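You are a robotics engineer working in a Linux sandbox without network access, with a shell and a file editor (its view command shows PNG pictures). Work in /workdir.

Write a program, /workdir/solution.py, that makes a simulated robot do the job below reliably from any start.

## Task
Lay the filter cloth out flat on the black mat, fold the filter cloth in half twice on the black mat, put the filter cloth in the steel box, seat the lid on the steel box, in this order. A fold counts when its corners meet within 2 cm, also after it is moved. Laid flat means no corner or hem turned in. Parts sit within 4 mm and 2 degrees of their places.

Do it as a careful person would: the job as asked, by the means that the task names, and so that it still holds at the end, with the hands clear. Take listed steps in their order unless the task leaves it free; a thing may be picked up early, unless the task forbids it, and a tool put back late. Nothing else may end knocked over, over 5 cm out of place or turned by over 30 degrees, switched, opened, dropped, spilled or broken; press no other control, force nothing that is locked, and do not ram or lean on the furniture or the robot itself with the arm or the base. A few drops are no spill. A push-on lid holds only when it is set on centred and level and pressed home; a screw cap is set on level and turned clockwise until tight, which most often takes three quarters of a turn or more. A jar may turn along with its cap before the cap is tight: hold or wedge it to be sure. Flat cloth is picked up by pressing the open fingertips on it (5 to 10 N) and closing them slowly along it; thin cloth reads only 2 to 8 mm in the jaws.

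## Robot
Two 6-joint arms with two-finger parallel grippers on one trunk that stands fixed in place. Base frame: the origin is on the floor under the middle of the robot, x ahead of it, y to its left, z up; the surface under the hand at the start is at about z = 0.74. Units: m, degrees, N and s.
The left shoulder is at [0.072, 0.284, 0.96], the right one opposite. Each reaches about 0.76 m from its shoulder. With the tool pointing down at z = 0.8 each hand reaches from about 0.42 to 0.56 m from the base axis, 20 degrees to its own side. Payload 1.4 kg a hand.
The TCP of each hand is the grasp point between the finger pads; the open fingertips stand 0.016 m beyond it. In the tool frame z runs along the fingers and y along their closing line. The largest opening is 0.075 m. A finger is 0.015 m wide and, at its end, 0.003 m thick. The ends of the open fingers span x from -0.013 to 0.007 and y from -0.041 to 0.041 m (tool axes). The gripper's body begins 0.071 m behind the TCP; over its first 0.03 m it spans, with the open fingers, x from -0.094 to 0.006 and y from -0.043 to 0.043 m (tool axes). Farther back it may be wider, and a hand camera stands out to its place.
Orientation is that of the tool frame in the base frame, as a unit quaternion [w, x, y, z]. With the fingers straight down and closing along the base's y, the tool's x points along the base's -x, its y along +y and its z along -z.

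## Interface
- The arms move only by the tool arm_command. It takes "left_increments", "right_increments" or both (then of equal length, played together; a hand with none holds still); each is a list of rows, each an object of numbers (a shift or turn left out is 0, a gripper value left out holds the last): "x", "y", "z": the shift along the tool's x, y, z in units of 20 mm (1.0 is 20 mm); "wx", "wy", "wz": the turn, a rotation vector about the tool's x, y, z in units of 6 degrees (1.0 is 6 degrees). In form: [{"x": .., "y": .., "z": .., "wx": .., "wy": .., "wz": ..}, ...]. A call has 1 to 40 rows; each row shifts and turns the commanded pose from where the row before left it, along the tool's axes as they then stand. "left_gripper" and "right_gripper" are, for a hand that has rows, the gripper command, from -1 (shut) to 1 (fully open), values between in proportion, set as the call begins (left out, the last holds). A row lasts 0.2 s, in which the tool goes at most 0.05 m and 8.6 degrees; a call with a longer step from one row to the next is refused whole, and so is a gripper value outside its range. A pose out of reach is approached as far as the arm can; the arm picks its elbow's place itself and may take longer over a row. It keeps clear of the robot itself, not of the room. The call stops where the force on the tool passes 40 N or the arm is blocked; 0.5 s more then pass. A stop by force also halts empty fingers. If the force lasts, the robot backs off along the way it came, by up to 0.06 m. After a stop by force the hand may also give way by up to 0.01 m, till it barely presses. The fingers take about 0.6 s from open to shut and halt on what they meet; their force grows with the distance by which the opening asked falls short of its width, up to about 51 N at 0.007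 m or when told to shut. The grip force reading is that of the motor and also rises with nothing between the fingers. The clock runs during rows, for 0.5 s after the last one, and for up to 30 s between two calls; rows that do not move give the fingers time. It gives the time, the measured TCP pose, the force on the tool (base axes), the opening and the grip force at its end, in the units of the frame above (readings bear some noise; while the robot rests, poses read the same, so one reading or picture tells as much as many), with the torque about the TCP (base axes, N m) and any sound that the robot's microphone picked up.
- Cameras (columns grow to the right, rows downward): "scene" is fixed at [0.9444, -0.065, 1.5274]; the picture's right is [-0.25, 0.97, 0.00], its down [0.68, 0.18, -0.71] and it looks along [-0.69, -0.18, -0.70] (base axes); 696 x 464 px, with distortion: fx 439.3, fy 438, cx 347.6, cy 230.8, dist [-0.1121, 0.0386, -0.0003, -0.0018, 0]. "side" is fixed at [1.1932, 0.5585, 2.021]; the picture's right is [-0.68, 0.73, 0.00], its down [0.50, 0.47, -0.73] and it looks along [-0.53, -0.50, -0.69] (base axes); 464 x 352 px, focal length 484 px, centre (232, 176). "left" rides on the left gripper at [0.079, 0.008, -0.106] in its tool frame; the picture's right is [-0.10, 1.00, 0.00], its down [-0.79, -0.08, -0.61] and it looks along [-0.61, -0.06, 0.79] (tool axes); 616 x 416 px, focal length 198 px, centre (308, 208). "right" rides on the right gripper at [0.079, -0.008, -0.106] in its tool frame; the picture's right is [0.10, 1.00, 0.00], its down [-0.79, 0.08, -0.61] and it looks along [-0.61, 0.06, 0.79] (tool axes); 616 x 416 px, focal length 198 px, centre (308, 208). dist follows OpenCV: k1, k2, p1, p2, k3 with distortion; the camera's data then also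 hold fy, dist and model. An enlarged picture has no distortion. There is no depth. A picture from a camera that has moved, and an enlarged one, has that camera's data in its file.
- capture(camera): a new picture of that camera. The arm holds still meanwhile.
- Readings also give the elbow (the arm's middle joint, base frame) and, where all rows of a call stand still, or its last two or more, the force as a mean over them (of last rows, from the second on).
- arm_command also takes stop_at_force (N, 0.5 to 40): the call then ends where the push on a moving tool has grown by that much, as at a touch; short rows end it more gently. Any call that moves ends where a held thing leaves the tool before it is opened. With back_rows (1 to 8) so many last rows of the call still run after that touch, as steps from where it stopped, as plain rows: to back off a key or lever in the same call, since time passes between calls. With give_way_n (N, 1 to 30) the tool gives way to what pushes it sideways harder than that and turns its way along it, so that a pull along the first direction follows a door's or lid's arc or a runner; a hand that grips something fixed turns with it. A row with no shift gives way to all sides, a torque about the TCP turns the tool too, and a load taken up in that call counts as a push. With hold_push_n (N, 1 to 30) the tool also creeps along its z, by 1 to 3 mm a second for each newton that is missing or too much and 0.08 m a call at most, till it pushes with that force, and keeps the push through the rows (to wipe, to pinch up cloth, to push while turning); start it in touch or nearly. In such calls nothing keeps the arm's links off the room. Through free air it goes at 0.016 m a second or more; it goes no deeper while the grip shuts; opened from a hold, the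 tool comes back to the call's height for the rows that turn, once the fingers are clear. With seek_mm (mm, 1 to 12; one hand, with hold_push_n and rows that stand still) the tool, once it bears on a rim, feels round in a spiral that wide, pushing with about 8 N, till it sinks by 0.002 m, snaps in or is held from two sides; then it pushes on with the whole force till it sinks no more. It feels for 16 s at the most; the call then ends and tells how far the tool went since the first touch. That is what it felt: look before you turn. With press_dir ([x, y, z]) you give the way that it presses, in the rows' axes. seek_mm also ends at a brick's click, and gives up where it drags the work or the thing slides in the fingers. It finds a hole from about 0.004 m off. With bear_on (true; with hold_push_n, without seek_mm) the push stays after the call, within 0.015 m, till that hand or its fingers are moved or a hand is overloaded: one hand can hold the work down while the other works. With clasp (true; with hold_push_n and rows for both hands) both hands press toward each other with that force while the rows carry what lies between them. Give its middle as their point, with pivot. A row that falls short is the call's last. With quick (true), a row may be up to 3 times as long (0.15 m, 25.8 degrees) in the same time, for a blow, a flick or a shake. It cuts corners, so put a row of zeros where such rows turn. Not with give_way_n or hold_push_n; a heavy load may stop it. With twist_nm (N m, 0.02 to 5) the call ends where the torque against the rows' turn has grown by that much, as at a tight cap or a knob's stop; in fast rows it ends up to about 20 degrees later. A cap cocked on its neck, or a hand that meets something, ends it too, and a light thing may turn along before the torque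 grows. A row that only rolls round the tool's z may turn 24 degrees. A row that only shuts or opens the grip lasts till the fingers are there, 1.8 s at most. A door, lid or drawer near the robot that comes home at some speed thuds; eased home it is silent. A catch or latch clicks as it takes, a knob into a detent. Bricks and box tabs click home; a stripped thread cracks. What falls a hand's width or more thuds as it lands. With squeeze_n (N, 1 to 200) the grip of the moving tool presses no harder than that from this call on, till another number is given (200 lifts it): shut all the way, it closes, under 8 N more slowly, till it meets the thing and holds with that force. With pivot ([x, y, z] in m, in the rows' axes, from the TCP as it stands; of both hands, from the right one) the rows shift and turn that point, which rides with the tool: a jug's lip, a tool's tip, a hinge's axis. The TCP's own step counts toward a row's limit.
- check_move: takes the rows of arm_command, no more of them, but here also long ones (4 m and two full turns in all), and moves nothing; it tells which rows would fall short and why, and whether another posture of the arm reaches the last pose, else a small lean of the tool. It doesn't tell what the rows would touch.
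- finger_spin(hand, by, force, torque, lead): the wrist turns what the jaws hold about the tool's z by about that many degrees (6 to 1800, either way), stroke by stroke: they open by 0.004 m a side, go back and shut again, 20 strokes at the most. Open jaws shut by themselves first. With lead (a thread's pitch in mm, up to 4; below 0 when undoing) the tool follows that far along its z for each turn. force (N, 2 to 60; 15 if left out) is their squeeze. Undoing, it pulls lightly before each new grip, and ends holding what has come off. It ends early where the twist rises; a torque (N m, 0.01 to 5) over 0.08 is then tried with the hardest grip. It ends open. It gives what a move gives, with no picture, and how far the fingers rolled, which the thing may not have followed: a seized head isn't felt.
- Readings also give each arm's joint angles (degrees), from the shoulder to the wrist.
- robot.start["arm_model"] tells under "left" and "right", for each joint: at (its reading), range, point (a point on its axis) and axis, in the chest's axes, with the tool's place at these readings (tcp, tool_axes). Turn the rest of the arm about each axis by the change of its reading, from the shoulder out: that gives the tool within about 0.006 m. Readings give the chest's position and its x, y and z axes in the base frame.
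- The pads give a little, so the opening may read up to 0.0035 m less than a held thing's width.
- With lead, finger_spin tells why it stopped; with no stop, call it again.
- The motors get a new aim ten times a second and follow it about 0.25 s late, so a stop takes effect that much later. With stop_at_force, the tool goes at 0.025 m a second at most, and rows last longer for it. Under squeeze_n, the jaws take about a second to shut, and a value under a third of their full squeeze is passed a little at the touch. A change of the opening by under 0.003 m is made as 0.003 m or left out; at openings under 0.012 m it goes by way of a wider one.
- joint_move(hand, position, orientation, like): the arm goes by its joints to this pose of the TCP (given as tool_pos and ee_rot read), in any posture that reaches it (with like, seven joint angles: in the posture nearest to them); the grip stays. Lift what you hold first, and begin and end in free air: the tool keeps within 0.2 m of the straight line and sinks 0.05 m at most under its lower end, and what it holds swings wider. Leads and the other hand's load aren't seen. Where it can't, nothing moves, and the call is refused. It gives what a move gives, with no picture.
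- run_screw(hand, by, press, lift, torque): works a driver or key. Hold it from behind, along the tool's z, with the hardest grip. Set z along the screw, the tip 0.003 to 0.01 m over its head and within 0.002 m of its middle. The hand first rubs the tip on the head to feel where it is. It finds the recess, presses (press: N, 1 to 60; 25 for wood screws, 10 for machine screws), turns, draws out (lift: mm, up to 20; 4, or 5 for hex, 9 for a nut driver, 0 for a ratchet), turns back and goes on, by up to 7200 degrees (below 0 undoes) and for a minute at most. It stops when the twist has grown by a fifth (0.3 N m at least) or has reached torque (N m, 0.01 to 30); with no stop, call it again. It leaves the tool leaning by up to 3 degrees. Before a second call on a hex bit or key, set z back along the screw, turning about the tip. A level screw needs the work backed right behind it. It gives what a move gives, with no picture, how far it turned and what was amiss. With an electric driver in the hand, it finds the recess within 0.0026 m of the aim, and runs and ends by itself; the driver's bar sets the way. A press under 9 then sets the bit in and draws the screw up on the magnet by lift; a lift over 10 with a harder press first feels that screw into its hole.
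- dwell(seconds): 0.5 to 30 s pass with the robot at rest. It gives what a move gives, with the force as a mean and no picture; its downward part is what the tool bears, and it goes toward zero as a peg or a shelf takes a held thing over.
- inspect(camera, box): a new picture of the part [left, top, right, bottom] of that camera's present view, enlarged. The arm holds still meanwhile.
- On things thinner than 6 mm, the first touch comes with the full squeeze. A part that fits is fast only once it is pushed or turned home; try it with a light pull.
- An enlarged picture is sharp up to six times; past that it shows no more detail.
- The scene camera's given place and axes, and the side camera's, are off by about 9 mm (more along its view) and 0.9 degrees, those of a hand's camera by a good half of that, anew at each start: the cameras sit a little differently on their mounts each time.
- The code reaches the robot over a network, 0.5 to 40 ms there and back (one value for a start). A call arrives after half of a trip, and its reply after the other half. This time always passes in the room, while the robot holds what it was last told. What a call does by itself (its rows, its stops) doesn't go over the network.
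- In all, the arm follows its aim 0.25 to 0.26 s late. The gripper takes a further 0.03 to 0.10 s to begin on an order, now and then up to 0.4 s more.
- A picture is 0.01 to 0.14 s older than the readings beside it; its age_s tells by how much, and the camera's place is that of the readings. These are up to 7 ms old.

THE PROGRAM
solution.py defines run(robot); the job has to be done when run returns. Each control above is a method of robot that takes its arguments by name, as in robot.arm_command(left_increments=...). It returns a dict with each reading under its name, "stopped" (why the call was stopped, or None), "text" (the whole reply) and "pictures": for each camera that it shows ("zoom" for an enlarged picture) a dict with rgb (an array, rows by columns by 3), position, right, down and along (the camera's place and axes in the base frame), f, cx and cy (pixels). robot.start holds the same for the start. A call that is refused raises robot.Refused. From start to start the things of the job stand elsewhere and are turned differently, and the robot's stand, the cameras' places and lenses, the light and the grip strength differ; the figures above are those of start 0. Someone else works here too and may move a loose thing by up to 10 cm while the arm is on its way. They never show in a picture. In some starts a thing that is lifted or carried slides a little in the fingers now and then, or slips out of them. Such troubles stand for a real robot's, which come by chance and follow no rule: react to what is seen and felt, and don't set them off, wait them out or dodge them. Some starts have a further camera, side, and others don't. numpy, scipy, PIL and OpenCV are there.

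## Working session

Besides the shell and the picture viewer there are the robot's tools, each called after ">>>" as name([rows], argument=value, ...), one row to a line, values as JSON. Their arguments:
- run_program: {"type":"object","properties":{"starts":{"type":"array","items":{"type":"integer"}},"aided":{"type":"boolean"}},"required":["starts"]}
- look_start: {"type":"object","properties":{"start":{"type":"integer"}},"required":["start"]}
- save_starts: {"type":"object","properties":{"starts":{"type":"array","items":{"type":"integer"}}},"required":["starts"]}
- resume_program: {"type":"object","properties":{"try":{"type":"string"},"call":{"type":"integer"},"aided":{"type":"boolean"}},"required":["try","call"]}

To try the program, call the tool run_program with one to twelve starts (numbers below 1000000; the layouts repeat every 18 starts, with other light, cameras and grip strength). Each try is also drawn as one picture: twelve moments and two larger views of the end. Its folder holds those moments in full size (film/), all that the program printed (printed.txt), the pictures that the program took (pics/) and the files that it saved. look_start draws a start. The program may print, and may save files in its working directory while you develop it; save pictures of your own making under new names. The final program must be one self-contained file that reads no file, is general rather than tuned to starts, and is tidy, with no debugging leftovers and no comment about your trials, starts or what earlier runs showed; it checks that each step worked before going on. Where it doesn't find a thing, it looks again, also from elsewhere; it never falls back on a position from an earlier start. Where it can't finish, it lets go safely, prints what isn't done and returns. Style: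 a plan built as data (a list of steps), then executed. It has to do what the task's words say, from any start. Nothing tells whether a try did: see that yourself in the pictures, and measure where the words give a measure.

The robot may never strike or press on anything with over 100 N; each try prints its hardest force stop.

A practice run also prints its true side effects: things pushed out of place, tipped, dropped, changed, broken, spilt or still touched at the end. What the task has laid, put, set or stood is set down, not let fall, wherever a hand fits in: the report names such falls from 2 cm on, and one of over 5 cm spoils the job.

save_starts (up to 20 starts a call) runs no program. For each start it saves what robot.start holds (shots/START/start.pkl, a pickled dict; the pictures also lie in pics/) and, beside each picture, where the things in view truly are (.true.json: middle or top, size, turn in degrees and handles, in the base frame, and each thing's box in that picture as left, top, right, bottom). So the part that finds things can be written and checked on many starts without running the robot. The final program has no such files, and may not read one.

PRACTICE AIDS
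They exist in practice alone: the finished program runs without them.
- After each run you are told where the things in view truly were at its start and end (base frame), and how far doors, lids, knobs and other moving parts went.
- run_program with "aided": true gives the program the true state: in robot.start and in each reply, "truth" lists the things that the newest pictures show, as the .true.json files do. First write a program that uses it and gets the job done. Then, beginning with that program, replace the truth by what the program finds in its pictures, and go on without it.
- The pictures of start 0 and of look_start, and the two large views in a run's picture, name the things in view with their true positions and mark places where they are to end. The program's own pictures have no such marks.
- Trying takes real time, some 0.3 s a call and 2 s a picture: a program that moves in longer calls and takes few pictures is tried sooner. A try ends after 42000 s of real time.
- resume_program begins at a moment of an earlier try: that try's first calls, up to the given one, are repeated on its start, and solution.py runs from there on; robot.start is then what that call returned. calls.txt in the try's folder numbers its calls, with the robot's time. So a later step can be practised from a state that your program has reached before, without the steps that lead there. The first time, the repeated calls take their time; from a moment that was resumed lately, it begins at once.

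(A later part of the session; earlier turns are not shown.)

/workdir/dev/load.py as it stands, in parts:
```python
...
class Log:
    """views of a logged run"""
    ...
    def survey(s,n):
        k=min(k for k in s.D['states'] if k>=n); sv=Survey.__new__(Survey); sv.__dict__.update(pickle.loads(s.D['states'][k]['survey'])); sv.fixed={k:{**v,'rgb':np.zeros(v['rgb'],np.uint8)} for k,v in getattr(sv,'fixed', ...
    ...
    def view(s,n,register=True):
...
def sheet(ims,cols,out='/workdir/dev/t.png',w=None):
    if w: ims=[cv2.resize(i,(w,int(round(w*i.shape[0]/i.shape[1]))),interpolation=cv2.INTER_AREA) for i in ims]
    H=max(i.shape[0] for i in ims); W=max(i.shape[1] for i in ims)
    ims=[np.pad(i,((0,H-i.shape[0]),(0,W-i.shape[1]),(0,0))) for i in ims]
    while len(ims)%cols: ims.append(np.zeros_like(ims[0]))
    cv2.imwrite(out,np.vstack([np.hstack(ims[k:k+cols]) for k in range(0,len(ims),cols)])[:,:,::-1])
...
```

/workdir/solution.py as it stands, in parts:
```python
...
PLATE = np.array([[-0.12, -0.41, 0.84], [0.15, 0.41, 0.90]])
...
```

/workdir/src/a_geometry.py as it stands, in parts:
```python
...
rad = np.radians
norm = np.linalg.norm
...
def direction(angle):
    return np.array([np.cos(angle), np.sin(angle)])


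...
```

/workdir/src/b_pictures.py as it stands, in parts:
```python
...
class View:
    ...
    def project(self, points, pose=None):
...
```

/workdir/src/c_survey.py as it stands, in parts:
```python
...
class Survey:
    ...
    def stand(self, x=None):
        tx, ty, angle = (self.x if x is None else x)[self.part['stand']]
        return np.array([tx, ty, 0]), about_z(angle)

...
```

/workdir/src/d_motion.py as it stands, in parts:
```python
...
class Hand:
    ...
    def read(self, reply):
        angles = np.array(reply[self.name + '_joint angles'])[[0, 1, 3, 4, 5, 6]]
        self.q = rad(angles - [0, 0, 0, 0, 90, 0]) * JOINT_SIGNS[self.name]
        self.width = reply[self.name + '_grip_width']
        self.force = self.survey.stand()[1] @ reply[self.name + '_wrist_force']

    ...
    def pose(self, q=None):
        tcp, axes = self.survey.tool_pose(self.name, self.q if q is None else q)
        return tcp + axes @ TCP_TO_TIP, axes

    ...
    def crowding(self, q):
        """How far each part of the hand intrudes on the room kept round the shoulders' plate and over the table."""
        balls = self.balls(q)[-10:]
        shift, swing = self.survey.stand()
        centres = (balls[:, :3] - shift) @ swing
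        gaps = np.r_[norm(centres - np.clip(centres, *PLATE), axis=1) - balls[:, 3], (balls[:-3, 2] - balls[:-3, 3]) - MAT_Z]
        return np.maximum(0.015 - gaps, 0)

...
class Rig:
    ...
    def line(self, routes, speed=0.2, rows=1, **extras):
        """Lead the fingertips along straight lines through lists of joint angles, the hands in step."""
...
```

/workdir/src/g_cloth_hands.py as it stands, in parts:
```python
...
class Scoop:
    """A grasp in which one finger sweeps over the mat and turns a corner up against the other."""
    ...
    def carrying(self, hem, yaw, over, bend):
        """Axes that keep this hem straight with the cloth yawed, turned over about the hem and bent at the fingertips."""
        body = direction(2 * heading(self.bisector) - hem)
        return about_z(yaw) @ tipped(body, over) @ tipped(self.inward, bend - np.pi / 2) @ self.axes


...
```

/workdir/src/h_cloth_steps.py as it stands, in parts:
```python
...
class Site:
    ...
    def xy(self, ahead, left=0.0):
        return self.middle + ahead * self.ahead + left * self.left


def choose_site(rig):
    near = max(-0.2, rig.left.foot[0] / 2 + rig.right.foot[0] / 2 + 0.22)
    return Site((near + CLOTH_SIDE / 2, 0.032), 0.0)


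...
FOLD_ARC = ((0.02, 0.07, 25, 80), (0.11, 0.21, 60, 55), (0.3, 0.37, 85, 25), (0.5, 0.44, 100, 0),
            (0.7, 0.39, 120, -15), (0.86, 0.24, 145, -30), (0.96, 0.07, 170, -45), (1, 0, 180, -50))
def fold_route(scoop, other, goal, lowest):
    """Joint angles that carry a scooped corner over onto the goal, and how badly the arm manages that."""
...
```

```bash
cd /workdir; cat > dev/k3.py <<'E'
exec(open('/workdir/dev/load.py').read())
note=lambda *a:0; VARIANT=dict(pull=.008,bend=50)
class C:
    def __init__(s,xy,a): s.xy=np.array(xy); s.inward=direction(rad(a))
rig=Log('008_start17').rig(30); h=.159
for dx in (0,.03):
  site=choose_site(rig); site.middle[0]+=dx
  NL,NR=C(site.xy(-h,h),-45),C(site.xy(-h,-h),45); ML,MR=C(site.xy(0,h),-135),C(site.xy(0,-h),135)
  for sw in (0,-30):
    s=Scoop(rig.right,NL.xy,NL.inward,2,rad(sw),1,rad(24)); r,st=fold_route(s,ML,NR.xy,.014); print(dx,sw,st,np.degrees(s.tilt))
    for q,(share,rise,over,bend) in zip(r,FOLD_ARC):
        p,A=rig.right.pose(q); W=s.carrying(s.hem(ML.xy-s.xy),0,rad(over),rad(bend))
        print('  ',np.degrees(q).round(),p.round(3),A[:,2].round(2),W[:,2].round(2),round(float(norm((A-W)[0])),2),round(rig.right.crowding(q).max()*1e3,1))
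E
python3 dev/k3.py
```

```text
0 0 3.6302200353103546 24.000000000000004
   [ 68.  46.  93.   1. -11. -21.] [-0.191  0.174  0.777] [ 0.43  0.51 -0.75] [ 0.43  0.51 -0.75] 0.0 0.0
   [ 70.  35. 115. -25. -19. -14.] [-0.191  0.147  0.818] [ 0.59  0.6  -0.54] [ 0.68  0.57 -0.45] 0.19 0.1
   [ 69.  26. 141. -60. -24. -11.] [-0.191  0.091  0.865] [ 0.7   0.67 -0.25] [ 0.89  0.32 -0.34] 0.48 0.2
   [ 74.  18. 147. -56. -39.  14.] [-0.191  0.032  0.886] [ 0.81  0.53 -0.25] [ 0.93  0.02 -0.36] 0.75 0.2
   [ 67.  13. 163. -70. -29.   5.] [-0.191 -0.027  0.871] [ 0.78  0.57 -0.24] [ 0.9  -0.08 -0.42] 0.9 0.4
   [ 56.   7. 166. -53. -14.  -1.] [-0.191 -0.074  0.827] [ 0.69  0.55 -0.47] [ 0.83 -0.08 -0.55] 1.06 0.7
   [ 44.  15. 166. -51.  -7. -39.] [-0.191 -0.104  0.777] [ 0.64  0.42 -0.64] [ 0.72  0.03 -0.69] 0.76 0.5
   [ 41.  21. 166. -52.  -7. -54.] [-0.191 -0.116  0.756] [ 0.62  0.36 -0.69] [ 0.68  0.1  -0.73] 0.56 0.3
0 -30 1.9054975529654592 34.0
   [ 70.  45. 101. -10. -25. -52.] [-0.191  0.174  0.777] [ 0.62  0.44 -0.65] [ 0.59  0.31 -0.75] 0.04 0.0
   [ 59.  36. 104.  -3.   9. -34.] [-0.191  0.147  0.818] [ 0.23  0.65 -0.72] [ 0.67  0.39 -0.63] 0.55 0.2
   [ 66.  38.  79.  47. -24. -57.] [-0.191  0.091  0.865] [ 0.49  0.07 -0.87] [ 0.74  0.26 -0.62] 0.32 0.1
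   [ 68.  28.  91.  48. -35. -61.] [-0.191  0.032  0.886] [ 0.61 -0.06 -0.79] [ 0.75  0.07 -0.65] 0.19 0.0
   [ 62.  21. 103.  46. -30. -62.] [-0.191 -0.027  0.871] [ 0.52 -0.11 -0.84] [ 0.74  0.09 -0.66] 0.29 0.1
   [ 42.   7. 135.  14.  -0. -66.] [-0.191 -0.074  0.827] [ 0.33  0.26 -0.91] [ 0.72  0.17 -0.67] 0.49 0.1
   [ 39.  15. 136.  12.  -3. -73.] [-0.191 -0.104  0.777] [ 0.26  0.13 -0.96] [ 0.68  0.28 -0.67] 0.57 0.2
   [ 33.  18. 142.   0.   5. -67.] [-0.191 -0.116  0.756] [ 0.24  0.24 -0.94] [ 0.67  0.34 -0.66] 0.54 0.2
0.03 0 2.181916262991486 24.000000000000004
   [ 64.  49.  89.   2.  -9. -18.] [-0.161  0.174  0.777] [ 0.43  0.51 -0.75] [ 0.43  0.51 -0.75] 0.0 0.0
   [ 68.  38. 116. -34. -23. -24.] [-0.161  0.147  0.818] [ 0.68  0.57 -0.45] [ 0.68  0.57 -0.45] 0.0 0.0
   [ 72.  30. 130. -48. -44. -23.] [-0.161  0.091  0.865] [ 0.88  0.4  -0.26] [ 0.89  0.32 -0.34] 0.15 0.1
   [ 74.  26. 137. -55. -59. -11.] [-0.161  0.032  0.886] [ 0.96  0.23 -0.15] [ 0.93  0.02 -0.36] 0.36 0.3
   [ 69.  17. 152. -57. -49. -13.] [-0.161 -0.027  0.871] [ 0.93  0.28 -0.24] [ 0.9  -0.08 -0.42] 0.54 0.4
   [ 58.  12. 159. -49. -33. -29.] [-0.161 -0.074  0.827] [ 0.85  0.3  -0.44] [ 0.83 -0.08 -0.55] 0.64 0.5
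   [ 52.  16. 154. -24. -32. -91.] [-0.161 -0.104  0.777] [ 0.72  0.03 -0.69] [ 0.72  0.03 -0.69] 0.0 0.0
   [ 46.  21. 158. -36. -23. -90.] [-0.161 -0.116  0.756] [ 0.68  0.1  -0.73] [ 0.68  0.1  -0.73] 0.0 0.0
0.03 -30 0.8205484715357845 28.0
   [ 66.  74.  31.  60. -20. -46.] [-0.161  0.174  0.777] [ 0.43  0.08 -0.9 ] [ 0.5   0.3  -0.81] 0.08 0.0
   [ 64.  51.  67.  39. -16. -45.] [-0.161  0.147  0.818] [ 0.44  0.2  -0.88] [ 0.59  0.4  -0.7 ] 0.19 0.1
   [ 63.  35.  85.  36. -24. -54.] [-0.161  0.091  0.865] [ 0.54  0.14 -0.83] [ 0.67  0.27 -0.69] 0.16 0.0
   [ 63.  22. 102.  31. -31. -58.] [-0.161  0.032  0.886] [ 0.64  0.08 -0.77] [ 0.68  0.08 -0.73] 0.06 0.0
   [ 58.  18. 108.  34. -29. -57.] [-0.161 -0.027  0.871] [ 0.58 -0.03 -0.82] [ 0.67  0.11 -0.73] 0.12 0.0
   [ 43.   9. 133.   9.  -8. -59.] [-0.161 -0.074  0.827] [ 0.45  0.21 -0.87] [ 0.65  0.21 -0.73] 0.24 0.1
   [ 34.  14. 149. -18.   3. -57.] [-0.161 -0.104  0.777] [ 0.45  0.35 -0.82] [ 0.61  0.33 -0.72] 0.19 0.1
   [ 28.  21. 154. -33.  10. -56.] [-0.161 -0.116  0.756] [ 0.46  0.42 -0.78] [ 0.59  0.39 -0.7 ] 0.17 0.1
```

```bash
cd /workdir; python3 - <<'E'
exec(open('/workdir/dev/load.py').read())
ims=[]
for run in ('008_start17','008_start1'):
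  G=Log(run); sv=G.survey(20); rig=G.rig(20)
  for cam in ('scene','side'):
    v=sv.view(cam,G.D['start']['pictures'][cam]); k=3 if cam=='scene' else 4
    shift,sw=sv.stand(); P=np.array([[x,y,z] for x in PLATE[:,0] for y in PLATE[:,1] for z in PLATE[:,2]])@sw.T+shift
    im=cv2.resize(np.uint8(255*(v.rgb/255)**.6),None,fx=k,fy=k,interpolation=cv2.INTER_CUBIC); p=v.project(P)*k
    for a in range(8):
        for b in range(a):
            if bin(a^b).count('1')==1: cv2.line(im,tuple(int(x) for x in p[a]),tuple(int(x) for x in p[b]),(0,255,0),1)
    c=p.mean(0); M=np.float32([[1,0,400-c[0]],[0,1,300-c[1]]]); ims.append(cv2.warpAffine(im,M,(800,600)))
sheet(ims,2)
E
```

```text
(no output)
```

View /workdir/dev/t.png

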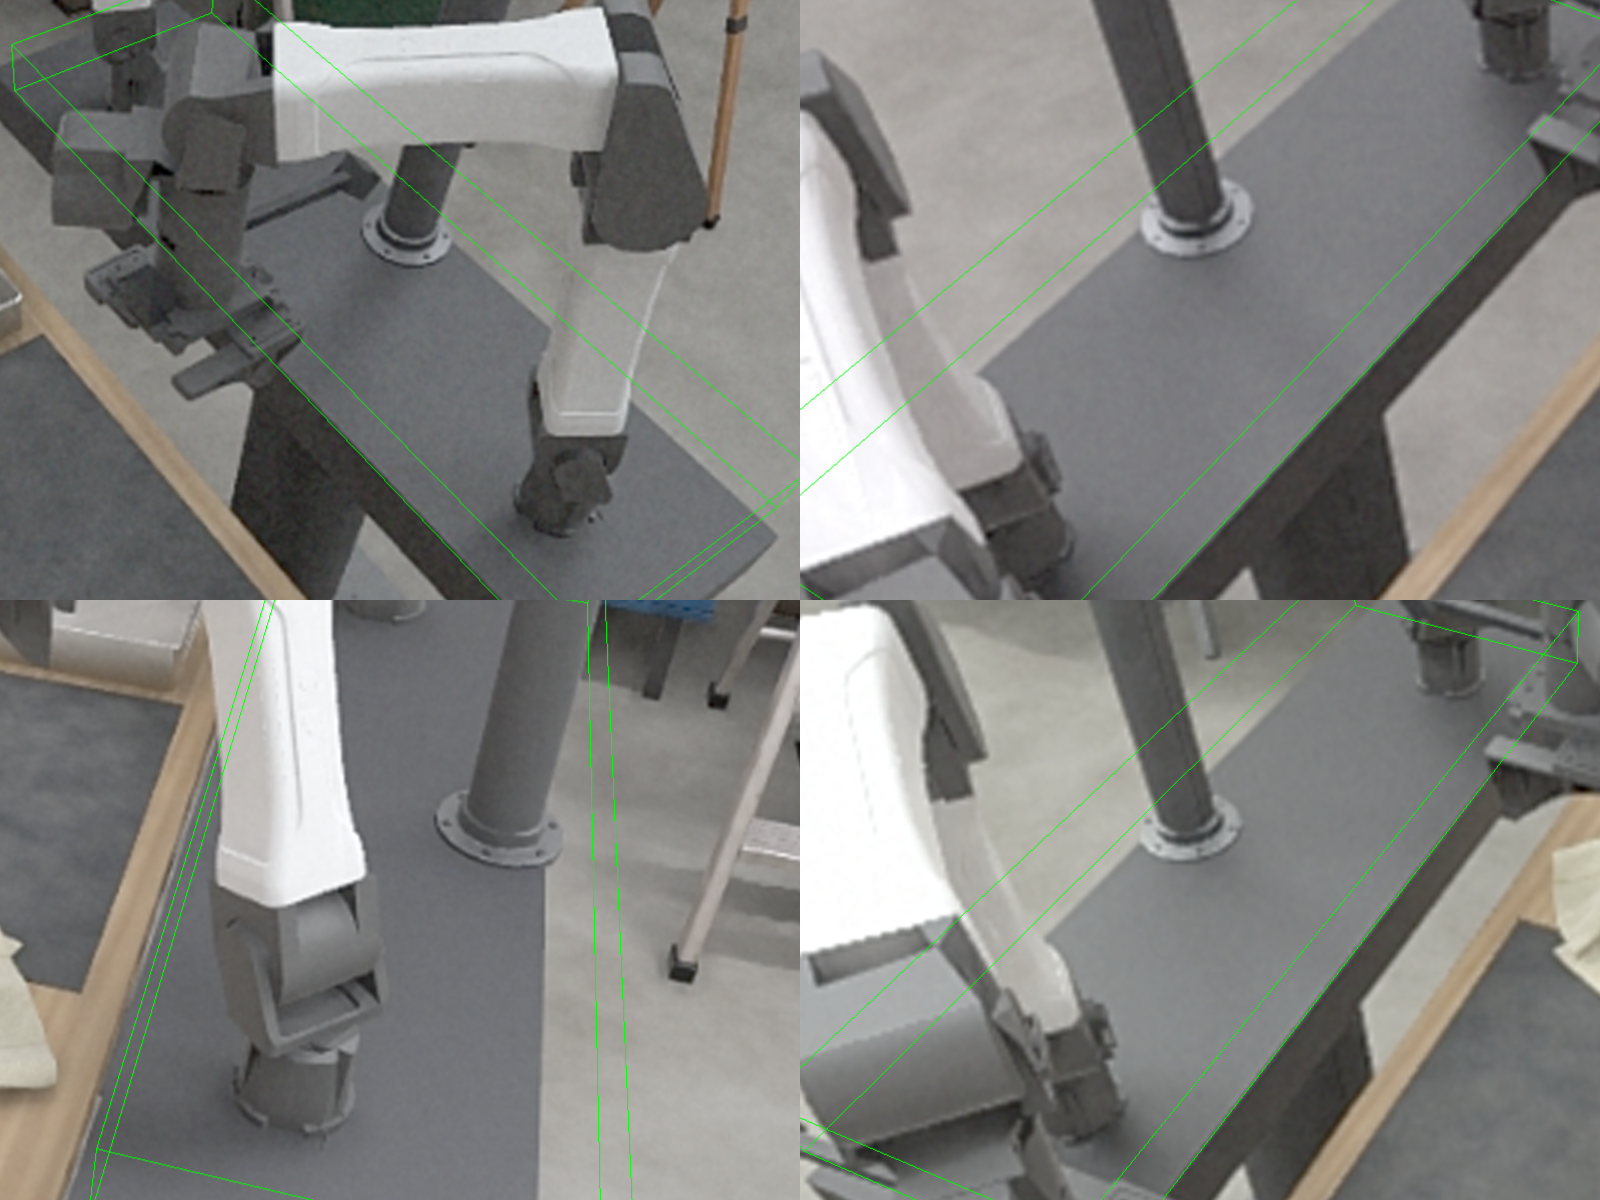

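```bash
cd /workdir && ls -la . src dev runs && wc -l src/* && cat src/a_geometry.py src/b_pictures.py
```

```text
.:
total 132
drwxr-xr-x  8 agent agent  4096 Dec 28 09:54 .
drwxr-xr-x 22 root  root   4096 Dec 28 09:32 ..
drwxr-xr-x  2 agent agent  4096 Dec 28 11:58 dev
drwxr-xr-x  2 agent agent  4096 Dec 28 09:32 pics
drwxr-xr-x 35 agent agent  4096 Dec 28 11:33 runs
drwxr-xr-x 20 agent agent  4096 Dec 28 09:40 shots
-rw-r--r--  1 agent agent 96937 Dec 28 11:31 solution.py
drwxr-xr-x  2 agent agent  4096 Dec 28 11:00 src
drwxr-xr-x  3 agent agent  4096 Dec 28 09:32 start0

dev:
total 13648
drwxr-xr-x 2 agent agent    4096 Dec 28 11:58 .
drwxr-xr-x 8 agent agent    4096 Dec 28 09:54 ..
-rw-r--r-- 1 agent agent    1275 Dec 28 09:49 an1.py
-rw-r--r-- 1 agent agent    1236 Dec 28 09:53 an10.py
-rw-r--r-- 1 agent agent    1104 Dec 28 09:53 an11.py
-rw-r--r-- 1 agent agent    1055 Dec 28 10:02 an12.py
-rw-r--r-- 1 agent agent     689 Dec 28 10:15 an13.py
-rw-r--r-- 1 agent agent    1140 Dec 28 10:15 an14.py
-rw-r--r-- 1 agent agent     627 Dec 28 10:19 an15.py
-rw-r--r-- 1 agent agent     463 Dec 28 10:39 an16.py
-rw-r--r-- 1 agent agent    1448 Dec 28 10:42 an17.py
-rw-r--r-- 1 agent agent     413 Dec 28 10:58 an18.py
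-rw-r--r-- 1 agent agent     698 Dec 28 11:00 an19.py
-rw-r--r-- 1 agent agent     682 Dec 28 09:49 an2.py
-rw-r--r-- 1 agent agent     503 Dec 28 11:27 an20.py
-rw-r--r-- 1 agent agent     943 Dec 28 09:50 an3.py
-rw-r--r-- 1 agent agent    3201 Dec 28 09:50 an4.py
-rw-r--r-- 1 agent agent    2925 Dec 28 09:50 an5.py
-rw-r--r-- 1 agent agent    1446 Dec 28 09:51 an6.py
-rw-r--r-- 1 agent agent    2498 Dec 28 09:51 an7.py
-rw-r--r-- 1 agent agent    1072 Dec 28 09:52 an8.py
-rw-r--r-- 1 agent agent     329 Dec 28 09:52 an9.py
-rw-r--r-- 1 agent agent    1010 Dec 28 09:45 base0.py
-rw-r--r-- 1 agent agent    1111 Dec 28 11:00 build.py
-rw-r--r-- 1 agent agent  202458 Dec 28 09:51 caldata.pkl
-rw-r--r-- 1 agent agent  829693 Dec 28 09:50 calres.pkl
-rw-r--r-- 1 agent agent     798 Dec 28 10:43 fake.py
-rw-r--r-- 1 agent agent    4076 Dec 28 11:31 harness.py
-rw-r--r-- 1 agent agent    1050 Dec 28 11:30 k1.py
-rw-r--r-- 1 agent agent    1131 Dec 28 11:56 k2.py
-rw-r--r-- 1 agent agent     819 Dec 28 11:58 k3.py
-rw-r--r-- 1 agent agent    1436 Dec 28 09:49 kin.py
-rw-r--r-- 1 agent agent    3582 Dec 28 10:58 load.py
-rw-r--r-- 1 agent agent 2801357 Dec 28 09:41 m_scene0.png
-rw-r--r-- 1 agent agent 2750310 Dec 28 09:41 m_scene1.png
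-rw-r--r-- 1 agent agent 2891515 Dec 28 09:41 m_scene2.png
-rw-r--r-- 1 agent agent  264873 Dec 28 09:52 mean_left.png
-rw-r--r-- 1 agent agent  266993 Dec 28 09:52 mean_right.png
-rw-r--r-- 1 agent agent     718 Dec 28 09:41 mont.py
-rw-r--r-- 1 agent agent     498 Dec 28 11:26 sh.py
-rw-r--r-- 1 agent agent 1974338 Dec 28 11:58 t.png
-rw-r--r-- 1 agent agent 1796079 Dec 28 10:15 t2.png
-rw-r--r-- 1 agent agent     635 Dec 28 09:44 tile.py
-rw-r--r-- 1 agent agent    1150 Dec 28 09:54 tk.py
-rw-r--r-- 1 agent agent    1226 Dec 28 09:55 tk2.py
-rw-r--r-- 1 agent agent     860 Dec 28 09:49 vis0.py
-rw-r--r-- 1 agent agent    2183 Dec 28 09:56 x1.py
-rw-r--r-- 1 agent agent    2654 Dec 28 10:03 x2.py
-rw-r--r-- 1 agent agent    1513 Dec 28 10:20 x3.py
-rw-r--r-- 1 agent agent    3448 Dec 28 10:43 x4.py
-rw-r--r-- 1 agent agent     257 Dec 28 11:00 x5.py
-rw-r--r-- 1 agent agent    2139 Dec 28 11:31 x6.py
-rw-r--r-- 1 agent agent     687 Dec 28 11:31 xl.py

runs:
total 140
drwxr-xr-x 35 agent agent 4096 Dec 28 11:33 .
drwxr-xr-x  8 agent agent 4096 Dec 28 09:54 ..
drwxr-xr-x  4 agent agent 4096 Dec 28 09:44 002_start3
drwxr-xr-x  4 agent agent 4096 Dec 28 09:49 003_start14
drwxr-xr-x  4 agent agent 4096 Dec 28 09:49 003_start3
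drwxr-xr-x  4 agent agent 4096 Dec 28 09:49 003_start7
drwxr-xr-x  4 agent agent 4096 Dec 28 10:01 004_start3
drwxr-xr-x  4 agent agent 4096 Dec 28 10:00 004_start5
drwxr-xr-x  4 agent agent 4096 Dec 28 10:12 005_start15
drwxr-xr-x  4 agent agent 4096 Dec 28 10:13 005_start16
drwxr-xr-x  4 agent agent 4096 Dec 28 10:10 005_start2
drwxr-xr-x  4 agent agent 4096 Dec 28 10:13 005_start5
drwxr-xr-x  4 agent agent 4096 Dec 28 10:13 005_start6
drwxr-xr-x  4 agent agent 4096 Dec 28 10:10 005_start8
drwxr-xr-x  4 agent agent 4096 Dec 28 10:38 006_start1
drwxr-xr-x  4 agent agent 4096 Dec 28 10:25 006_start10
drwxr-xr-x  4 agent agent 4096 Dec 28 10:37 006_start17
drwxr-xr-x  4 agent agent 4096 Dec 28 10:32 006_start3
drwxr-xr-x  4 agent agent 4096 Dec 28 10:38 006_start5
drwxr-xr-x  4 agent agent 4096 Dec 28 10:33 006_start7
drwxr-xr-x  4 agent agent 4096 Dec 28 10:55 007_start5
drwxr-xr-x  4 agent agent 4096 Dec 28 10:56 007_start7
drwxr-xr-x  4 agent agent 4096 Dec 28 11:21 008_start1
drwxr-xr-x  4 agent agent 4096 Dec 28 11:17 008_start11
drwxr-xr-x  4 agent agent 4096 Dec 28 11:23 008_start12
drwxr-xr-x  4 agent agent 4096 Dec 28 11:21 008_start13
drwxr-xr-x  4 agent agent 4096 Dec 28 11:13 008_start16
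drwxr-xr-x  4 agent agent 4096 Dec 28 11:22 008_start17
drwxr-xr-x  4 agent agent 4096 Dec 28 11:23 008_start2
drwxr-xr-x  4 agent agent 4096 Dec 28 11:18 008_start3
drwxr-xr-x  4 agent agent 4096 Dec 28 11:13 008_start4
drwxr-xr-x  4 agent agent 4096 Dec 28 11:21 008_start6
drwxr-xr-x  4 agent agent 4096 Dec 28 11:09 008_start8
drwxr-xr-x  4 agent agent 4096 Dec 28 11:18 008_start9
drwxr-xr-x  4 agent agent 4096 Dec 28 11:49 009_start17

src:
total 88
drwxr-xr-x 2 agent agent  4096 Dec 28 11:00 .
drwxr-xr-x 8 agent agent  4096 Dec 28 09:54 ..
-rw-r--r-- 1 agent agent  3831 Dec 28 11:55 a_geometry.py
-rw-r--r-- 1 agent agent  8768 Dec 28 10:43 b_pictures.py
-rw-r--r-- 1 agent agent  8526 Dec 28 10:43 c_survey.py
-rw-r--r-- 1 agent agent 14462 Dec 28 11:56 d_motion.py
-rw-r--r-- 1 agent agent  2103 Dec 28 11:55 e_setup.py
-rw-r--r-- 1 agent agent  6646 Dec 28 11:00 f_cloth_vision.py
-rw-r--r-- 1 agent agent  7086 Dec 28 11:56 g_cloth_hands.py
-rw-r--r-- 1 agent agent 12357 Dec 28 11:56 h_cloth_steps.py
  112 src/a_geometry.py
  173 src/b_pictures.py
  167 src/c_survey.py
  294 src/d_motion.py
   53 src/e_setup.py
  129 src/f_cloth_vision.py
  138 src/g_cloth_hands.py
  241 src/h_cloth_steps.py
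 1307 total
"""Spread a filter cloth on the mat, fold it twice, box it and seat the lid.

Lengths are in metres and angles in radians. Places are held in the mat frame:
the origin is on the floor under the mat's middle, x points to the wall, y to the left.
"""
import re
from itertools import permutations

import cv2
import numpy as np
from scipy.interpolate import interp1d
from scipy.ndimage import gaussian_filter1d, map_coordinates, minimum_filter1d
from scipy.optimize import least_squares
from scipy.spatial.transform import Rotation

rad = np.radians
norm = np.linalg.norm

MAT_Z = 0.742
MAT_HALF = np.array([0.215, 0.200])
TABLE_SIDES = np.array([0.364, 0.455, 0.245, 0.465])
SIDE_NORMALS = np.array([[1., 0, 0], [0, 1, 0], [-1, 0, 0], [0, -1, 0]])
UP = np.array([0., 0, 1])


class Failed(Exception):
    """A step cannot be finished."""


# ---------------------------------------------------------------- geometry

def turn(vector):
    return cv2.Rodrigues(np.asarray(vector, float))[0]


def turn_vector(matrix):
    return Rotation.from_matrix(matrix).as_rotvec()


def about_z(angle):
    return turn([0, 0, angle])


def unit(vector):
    vector = np.asarray(vector, float)
    return vector / np.maximum(norm(vector, axis=-1, keepdims=True), 1e-12)


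def heading(vector):
    return np.arctan2(vector[1], vector[0])


def direction(angle):
    return np.array([np.cos(angle), np.sin(angle)])


def left_of(vector):
    return np.stack([-vector[..., 1], vector[..., 0]], -1)


def wrap(angle, period=2 * np.pi):
    return (angle + period / 2) % period - period / 2


def at(xy, height=0.0):
    """The point at this height over the mat's surface."""
    return np.array([xy[0], xy[1], MAT_Z + height])


# ---------------------------------------------------------------- arm kinematics

SHOULDER_OFFSET, UPPER_ARM, FOREARM, FOREARM_BEND, WRIST_LINK = 0.02, 0.264, 0.25224, rad(13.76), 0.074
WRIST_TO_TCP = np.array([0.044, 0, 0.1663])
TCP_TO_TIP = np.array([-0.001, 0, 0.0185])
FINGERS_DOWN = np.diag([-1., 1, -1])
JOINT_LOW = rad([-140, -80, 26, -84, -80, -113])
JOINT_HIGH = rad([140, 112, 168, 84, 80, 113])
STICTION = rad([0.4, 1.3, 1.15, 1.25, 0.85, 0.85])


def chain(q):
    """Elbow, wrist pitch joint, wrist centre, TCP and tool axes, from the arm's foot."""
    swing = about_z(q[0])
    elbow = np.array([SHOULDER_OFFSET + UPPER_ARM * np.sin(q[1]), 0, UPPER_ARM * np.cos(q[1])])
    slope = q[1] + q[2] - FOREARM_BEND
    joint = elbow + FOREARM * np.array([np.sin(slope), 0, np.cos(slope)])
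    pitch = swing @ turn([0, q[1] + q[2] + q[3] - np.pi, 0])
    axes = pitch @ turn([q[4], 0, 0]) @ about_z(q[5]) @ FINGERS_DOWN
    wrist = swing @ joint - WRIST_LINK * pitch[:, 2]
    return swing @ elbow, swing @ joint, wrist, wrist + axes @ WRIST_TO_TCP, axes


def solve_chain(tcp, axes):
    """Joint angles for a TCP pose; the elbow angle goes negative where it is too far."""
    wrist = tcp - axes @ WRIST_TO_TCP
    swing = heading(wrist)
    local = about_z(-swing) @ axes @ FINGERS_DOWN
    pitch = np.arctan2(local[0, 2], local[2, 2])
    side = -np.arcsin(np.clip(local[1, 2], -1, 1))
    roll = np.arctan2(local[1, 0], local[1, 1])
    out = np.hypot(*wrist[:2]) + WRIST_LINK * np.sin(pitch) - SHOULDER_OFFSET
    high = wrist[2] + WRIST_LINK * np.cos(pitch)
    cosine = (out ** 2 + high ** 2 - UPPER_ARM ** 2 - FOREARM ** 2) / (2 * UPPER_ARM * FOREARM)
    bend = np.arccos(np.clip(cosine, -1, 1))
    lift = np.arctan2(out, high) - np.arctan2(FOREARM * np.sin(bend), UPPER_ARM + FOREARM * np.cos(bend))
    elbow = bend + FOREARM_BEND - max(cosine - 1, 0)
    return np.array([swing, lift, elbow, pitch + np.pi - lift - elbow, side, roll])


def joint_room(q):
    """The smallest distance of any joint from the end of its working range."""
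    return min((q - JOINT_LOW).min(), (JOINT_HIGH - q).min())


# ---------------------------------------------------------------- pictures

WOOD_TINT = np.array([0.225, 0.33])
CLOTH_TINT = np.array([0.06, 0.18])
GRIPPER_TINT = np.array([0.035, 0.035])
GRIPPER_OUTLINE = np.array([[-0.36, -0.22], [-0.86, 0.40], [-0.62, 0.85], [-0.45, 1.1], [0.45, 1.1],
                            [0.62, 0.85], [0.86, 0.40], [0.36, -0.22]])


class View:
    """One picture with its lens and its camera's pose in the mat frame."""

    def __init__(self, camera, data):
        self.camera, self.rgb = camera, data['rgb']
        self.focal = np.array([data['f'], data.get('fy', data['f'])])
        self.centre = np.array([data['cx'], data['cy']])
        self.lens = np.array(data.get('dist', np.zeros(5)), float)
        self.read_place = np.array(data['position'], float)
        self.read_axes = Rotation.from_matrix(np.column_stack([data['right'], data['down'], data['along']])).as_matrix()
        self.place, self.axes = self.read_place, self.read_axes
        self.white = np.zeros(2)
        self.q, self.hidden = None, np.zeros(self.rgb.shape[:2], bool)
        self.logs = np.log(cv2.GaussianBlur(self.rgb.astype(np.float32), (0, 0), 0.8) + 4)

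    def project(self, points, pose=None):
        place, axes = pose or (self.place, self.axes)
        local = (np.asarray(points, float) - place) @ axes
        flat = local[..., :2] / np.maximum(local[..., 2:], 1e-3)
        if self.lens.any():
            k1, k2, p1, p2, k3 = self.lens
            x, y = flat[..., 0], flat[..., 1]
            r2 = np.minimum(x * x + y * y, 2.0)
            gain = 1 + k1 * r2 + k2 * r2 ** 2 + k3 * r2 ** 3
            flat = np.stack([x * gain + 2 * p1 * x * y + p2 * (r2 + 2 * x * x),
                             y * gain + p1 * (r2 + 2 * y * y) + 2 * p2 * x * y], -1)
        return flat * self.focal + self.centre

    def rays(self, pixels):
        pixels = np.asarray(pixels, float)
        flat = (pixels - self.centre) / self.focal
        if self.lens.any():
            flat = cv2.undistortPoints(flat.reshape(-1, 1, 2), np.eye(3), self.lens).reshape(flat.shape)
        return unit(np.concatenate([flat, np.ones_like(flat[..., :1])], -1) @ self.axes.T)

    def on_plane(self, pixels, z=MAT_Z):
        rays = self.rays(pixels)
        return self.place + rays * (z - self.place[2]) / np.minimum(rays[..., 2:], -1e-3)

    def inside(self, pixels, margin=1):
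        height, width = self.rgb.shape[:2]
        return ((pixels > margin) & (pixels < np.array([width, height]) - margin)).all(-1)

    def sample(self, image, pixels):
        return map_coordinates(image, [pixels[..., 1] - 0.5, pixels[..., 0] - 0.5], order=1, mode='nearest')

    def tint(self):
        """Log colour ratios red/green and green/blue, free of the camera's colour cast."""
        return self.logs[..., :2] - self.logs[..., 1:] - self.white.astype(np.float32)

    def wood(self):
        tint = self.tint()
        return (tint[..., 0] > 0.145) & (tint[..., 1] > 0.22) & (tint[..., 0] < 0.36) & (tint[..., 1] < 0.5)

    def grey(self):
        return (np.abs(self.tint() - 0.015) < 0.085).all(-1)

    def clear_of_gripper(self):
        """False where a hand camera may see its own gripper."""
        mask = np.ones(self.rgb.shape[:2], np.uint8)
        if self.q is not None:
            cv2.fillPoly(mask, [np.int32(GRIPPER_OUTLINE * self.focal + self.centre)], 0)
        return mask > 0


class Grid:
    """A raster on a level plane; rows run along x and columns along y."""

    def __init__(self, low, high, step):
        self.low, self.step = np.array(low, float), step
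        self.xy = np.stack(np.meshgrid(*[np.arange(a, b, step) for a, b in zip(low, high)], indexing='ij'), -1)

    def cell(self, xy):
        return (np.asarray(xy)[..., :2] - self.low) / self.step

    def place(self, cell):
        return self.low + np.asarray(cell) * self.step

    def draw(self, view, image, z=MAT_Z, outside=0.0):
        """The image as it would look from straight above, were all of it at height z."""
        points = np.concatenate([self.xy, np.full_like(self.xy[..., :1], z)], -1)
        pixels = (view.project(points) - 0.5).astype(np.float32)
        return cv2.remap(image.astype(np.float32), pixels[..., 0], pixels[..., 1], cv2.INTER_LINEAR,
                         borderValue=(outside,) * 3)

    def read(self, image, xy):
        cell = self.cell(xy)
        return map_coordinates(image.astype(np.float32), [cell[..., 0], cell[..., 1]], order=1, mode='nearest')


def find_mat(view):
    """The mat's middle and turn in the base frame, and the camera's colour cast."""
    grid = Grid((-0.5, -1.2), (1.4, 1.0), 0.01)
    tints = grid.draw(view, view.tint(), outside=-9)[45:135, 50:180].reshape(-1, 2)
    counts, a, b = np.histogram2d(*tints.T, bins=30, range=[[0.05, 0.45], [0.15, 0.55]])
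    i, j = np.unravel_index(cv2.GaussianBlur(counts, (0, 0), 1).argmax(), counts.shape)
    view.white = view.white + np.array([a[i:i + 2].mean(), b[j:j + 2].mean()]) - WOOD_TINT
    wood = view.wood()
    dark = view.grey() & (view.logs[..., 1] < np.median(view.logs[..., 1][wood]) - 0.4)
    wood, dark = grid.draw(view, wood), grid.draw(view, dark)
    best = (-np.inf,)
    for angle in rad(np.arange(-80, 81, 2.5)):
        xy = Grid((-0.62, -0.62), (0.625, 0.625), 0.01).xy @ about_z(angle)[:2, :2]
        beyond = (xy @ SIDE_NORMALS[:, :2].T - TABLE_SIDES).max(-1)
        mat = (np.abs(xy) < MAT_HALF).all(-1)
        wood_shape = ((beyond < 0) & ~mat) * 1.0 - 2.0 * mat - 1.0 * ((beyond > 0.02) & (beyond < 0.08))
        score = (cv2.matchTemplate(wood, np.float32(wood_shape), cv2.TM_CCORR)
                 + cv2.matchTemplate(dark, np.float32(mat), cv2.TM_CCORR))
        cell = np.unravel_index(score.argmax(), score.shape)
        if score[cell] > best[0]:
            best = (score[cell], grid.place(np.array(cell) + 62), angle)
    if best[0] < 2000:
        return None
    return best[1], best[2]


def measure_white(view):
    """Set the view's colour cast from what it shows of the mat and the table; False if too little."""
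    xy = Grid((-0.24, -0.45), (0.35, 0.45), 0.01).xy.reshape(-1, 2)
    pixels = view.project(np.c_[xy, np.full(len(xy), MAT_Z)])
    seen = view.inside(pixels)
    xy, (columns, rows) = xy[seen], pixels[seen].astype(int).T
    tint, clear = view.tint()[rows, columns], view.clear_of_gripper()[rows, columns]
    on_mat = (np.abs(xy) < MAT_HALF - 0.02).all(1) & view.grey()[rows, columns] & clear
    on_wood = (np.abs(xy) > MAT_HALF + 0.02).any(1) & view.wood()[rows, columns]
    casts = np.vstack([tint[on_mat], tint[on_wood] - WOOD_TINT])
    if len(casts) < 150:
        return False
    view.white = view.white + np.median(casts, 0)
    return True


def find_sides(view, reach, table):
    """Points on the sides of the mat (0-3) and the table (4-7), each with its pixel and normal."""
    redness = np.exp(view.logs[..., 0] - view.white[0]) - np.exp(view.logs[..., 2] + view.white[1])
    wood, grey = view.wood().astype(np.float32), view.grey().astype(np.float32)
    clear = view.clear_of_gripper().astype(np.float32)
    steps = np.arange(-reach - 4, reach + 4.1, 0.5)
    found = []
    for side in range(8):
        sides, z = (np.tile(MAT_HALF, 2), MAT_Z) if side < 4 else (table, MAT_Z - 0.002)
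        outward, along = SIDE_NORMALS[side % 4], SIDE_NORMALS[(side + 1) % 4]
        if side >= 4 and view.place @ outward > sides[side % 4] - 0.01:
            continue
        spots = np.linspace(0.015 - sides[(side + 3) % 4], sides[(side + 1) % 4] - 0.015, 32)
        points = outward * sides[side % 4] + spots[:, None] * along + z * UP
        pixels = view.project(points)
        normals = left_of(unit(view.project(points + 1e-3 * along) - pixels))
        to_wood = view.project(points + 1e-3 * outward * (1 if side < 4 else -1)) - pixels
        normals *= np.sign((to_wood * normals).sum(1))[:, None]
        lines = pixels[:, None] + steps[:, None] * normals[:, None]
        value, is_wood, is_grey, usable = (view.sample(image, lines) for image in (redness, wood, grey, clear))
        usable = usable * view.inside(lines)
        fit = is_wood[:, 14:] * is_grey[:, :-14] * usable[:, 14:] * usable[:, :-14]
        rise = (value[:, 8:-6] - value[:, 6:-8]) * (fit > 0.7) / (1 + (steps[7:-7] / reach) ** 2)
        for i in np.flatnonzero((rise.max(1) > 2) & ((points - view.place) @ view.axes[:, 2] > 0.05)):
            k = rise[i].argmax() + 7
            ramp = value[i, k - 5:k + 6]
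            if ramp[-1] - ramp[0] > 15:
                offset = steps[k - 5] + 0.5 * (((ramp[-1] - ramp) / (ramp[-1] - ramp[0])).sum() - 0.5)
                found.append(np.r_[side, points[i], pixels[i] + offset * normals[i], normals[i]])
    return np.array(found).reshape(-1, 8)
```

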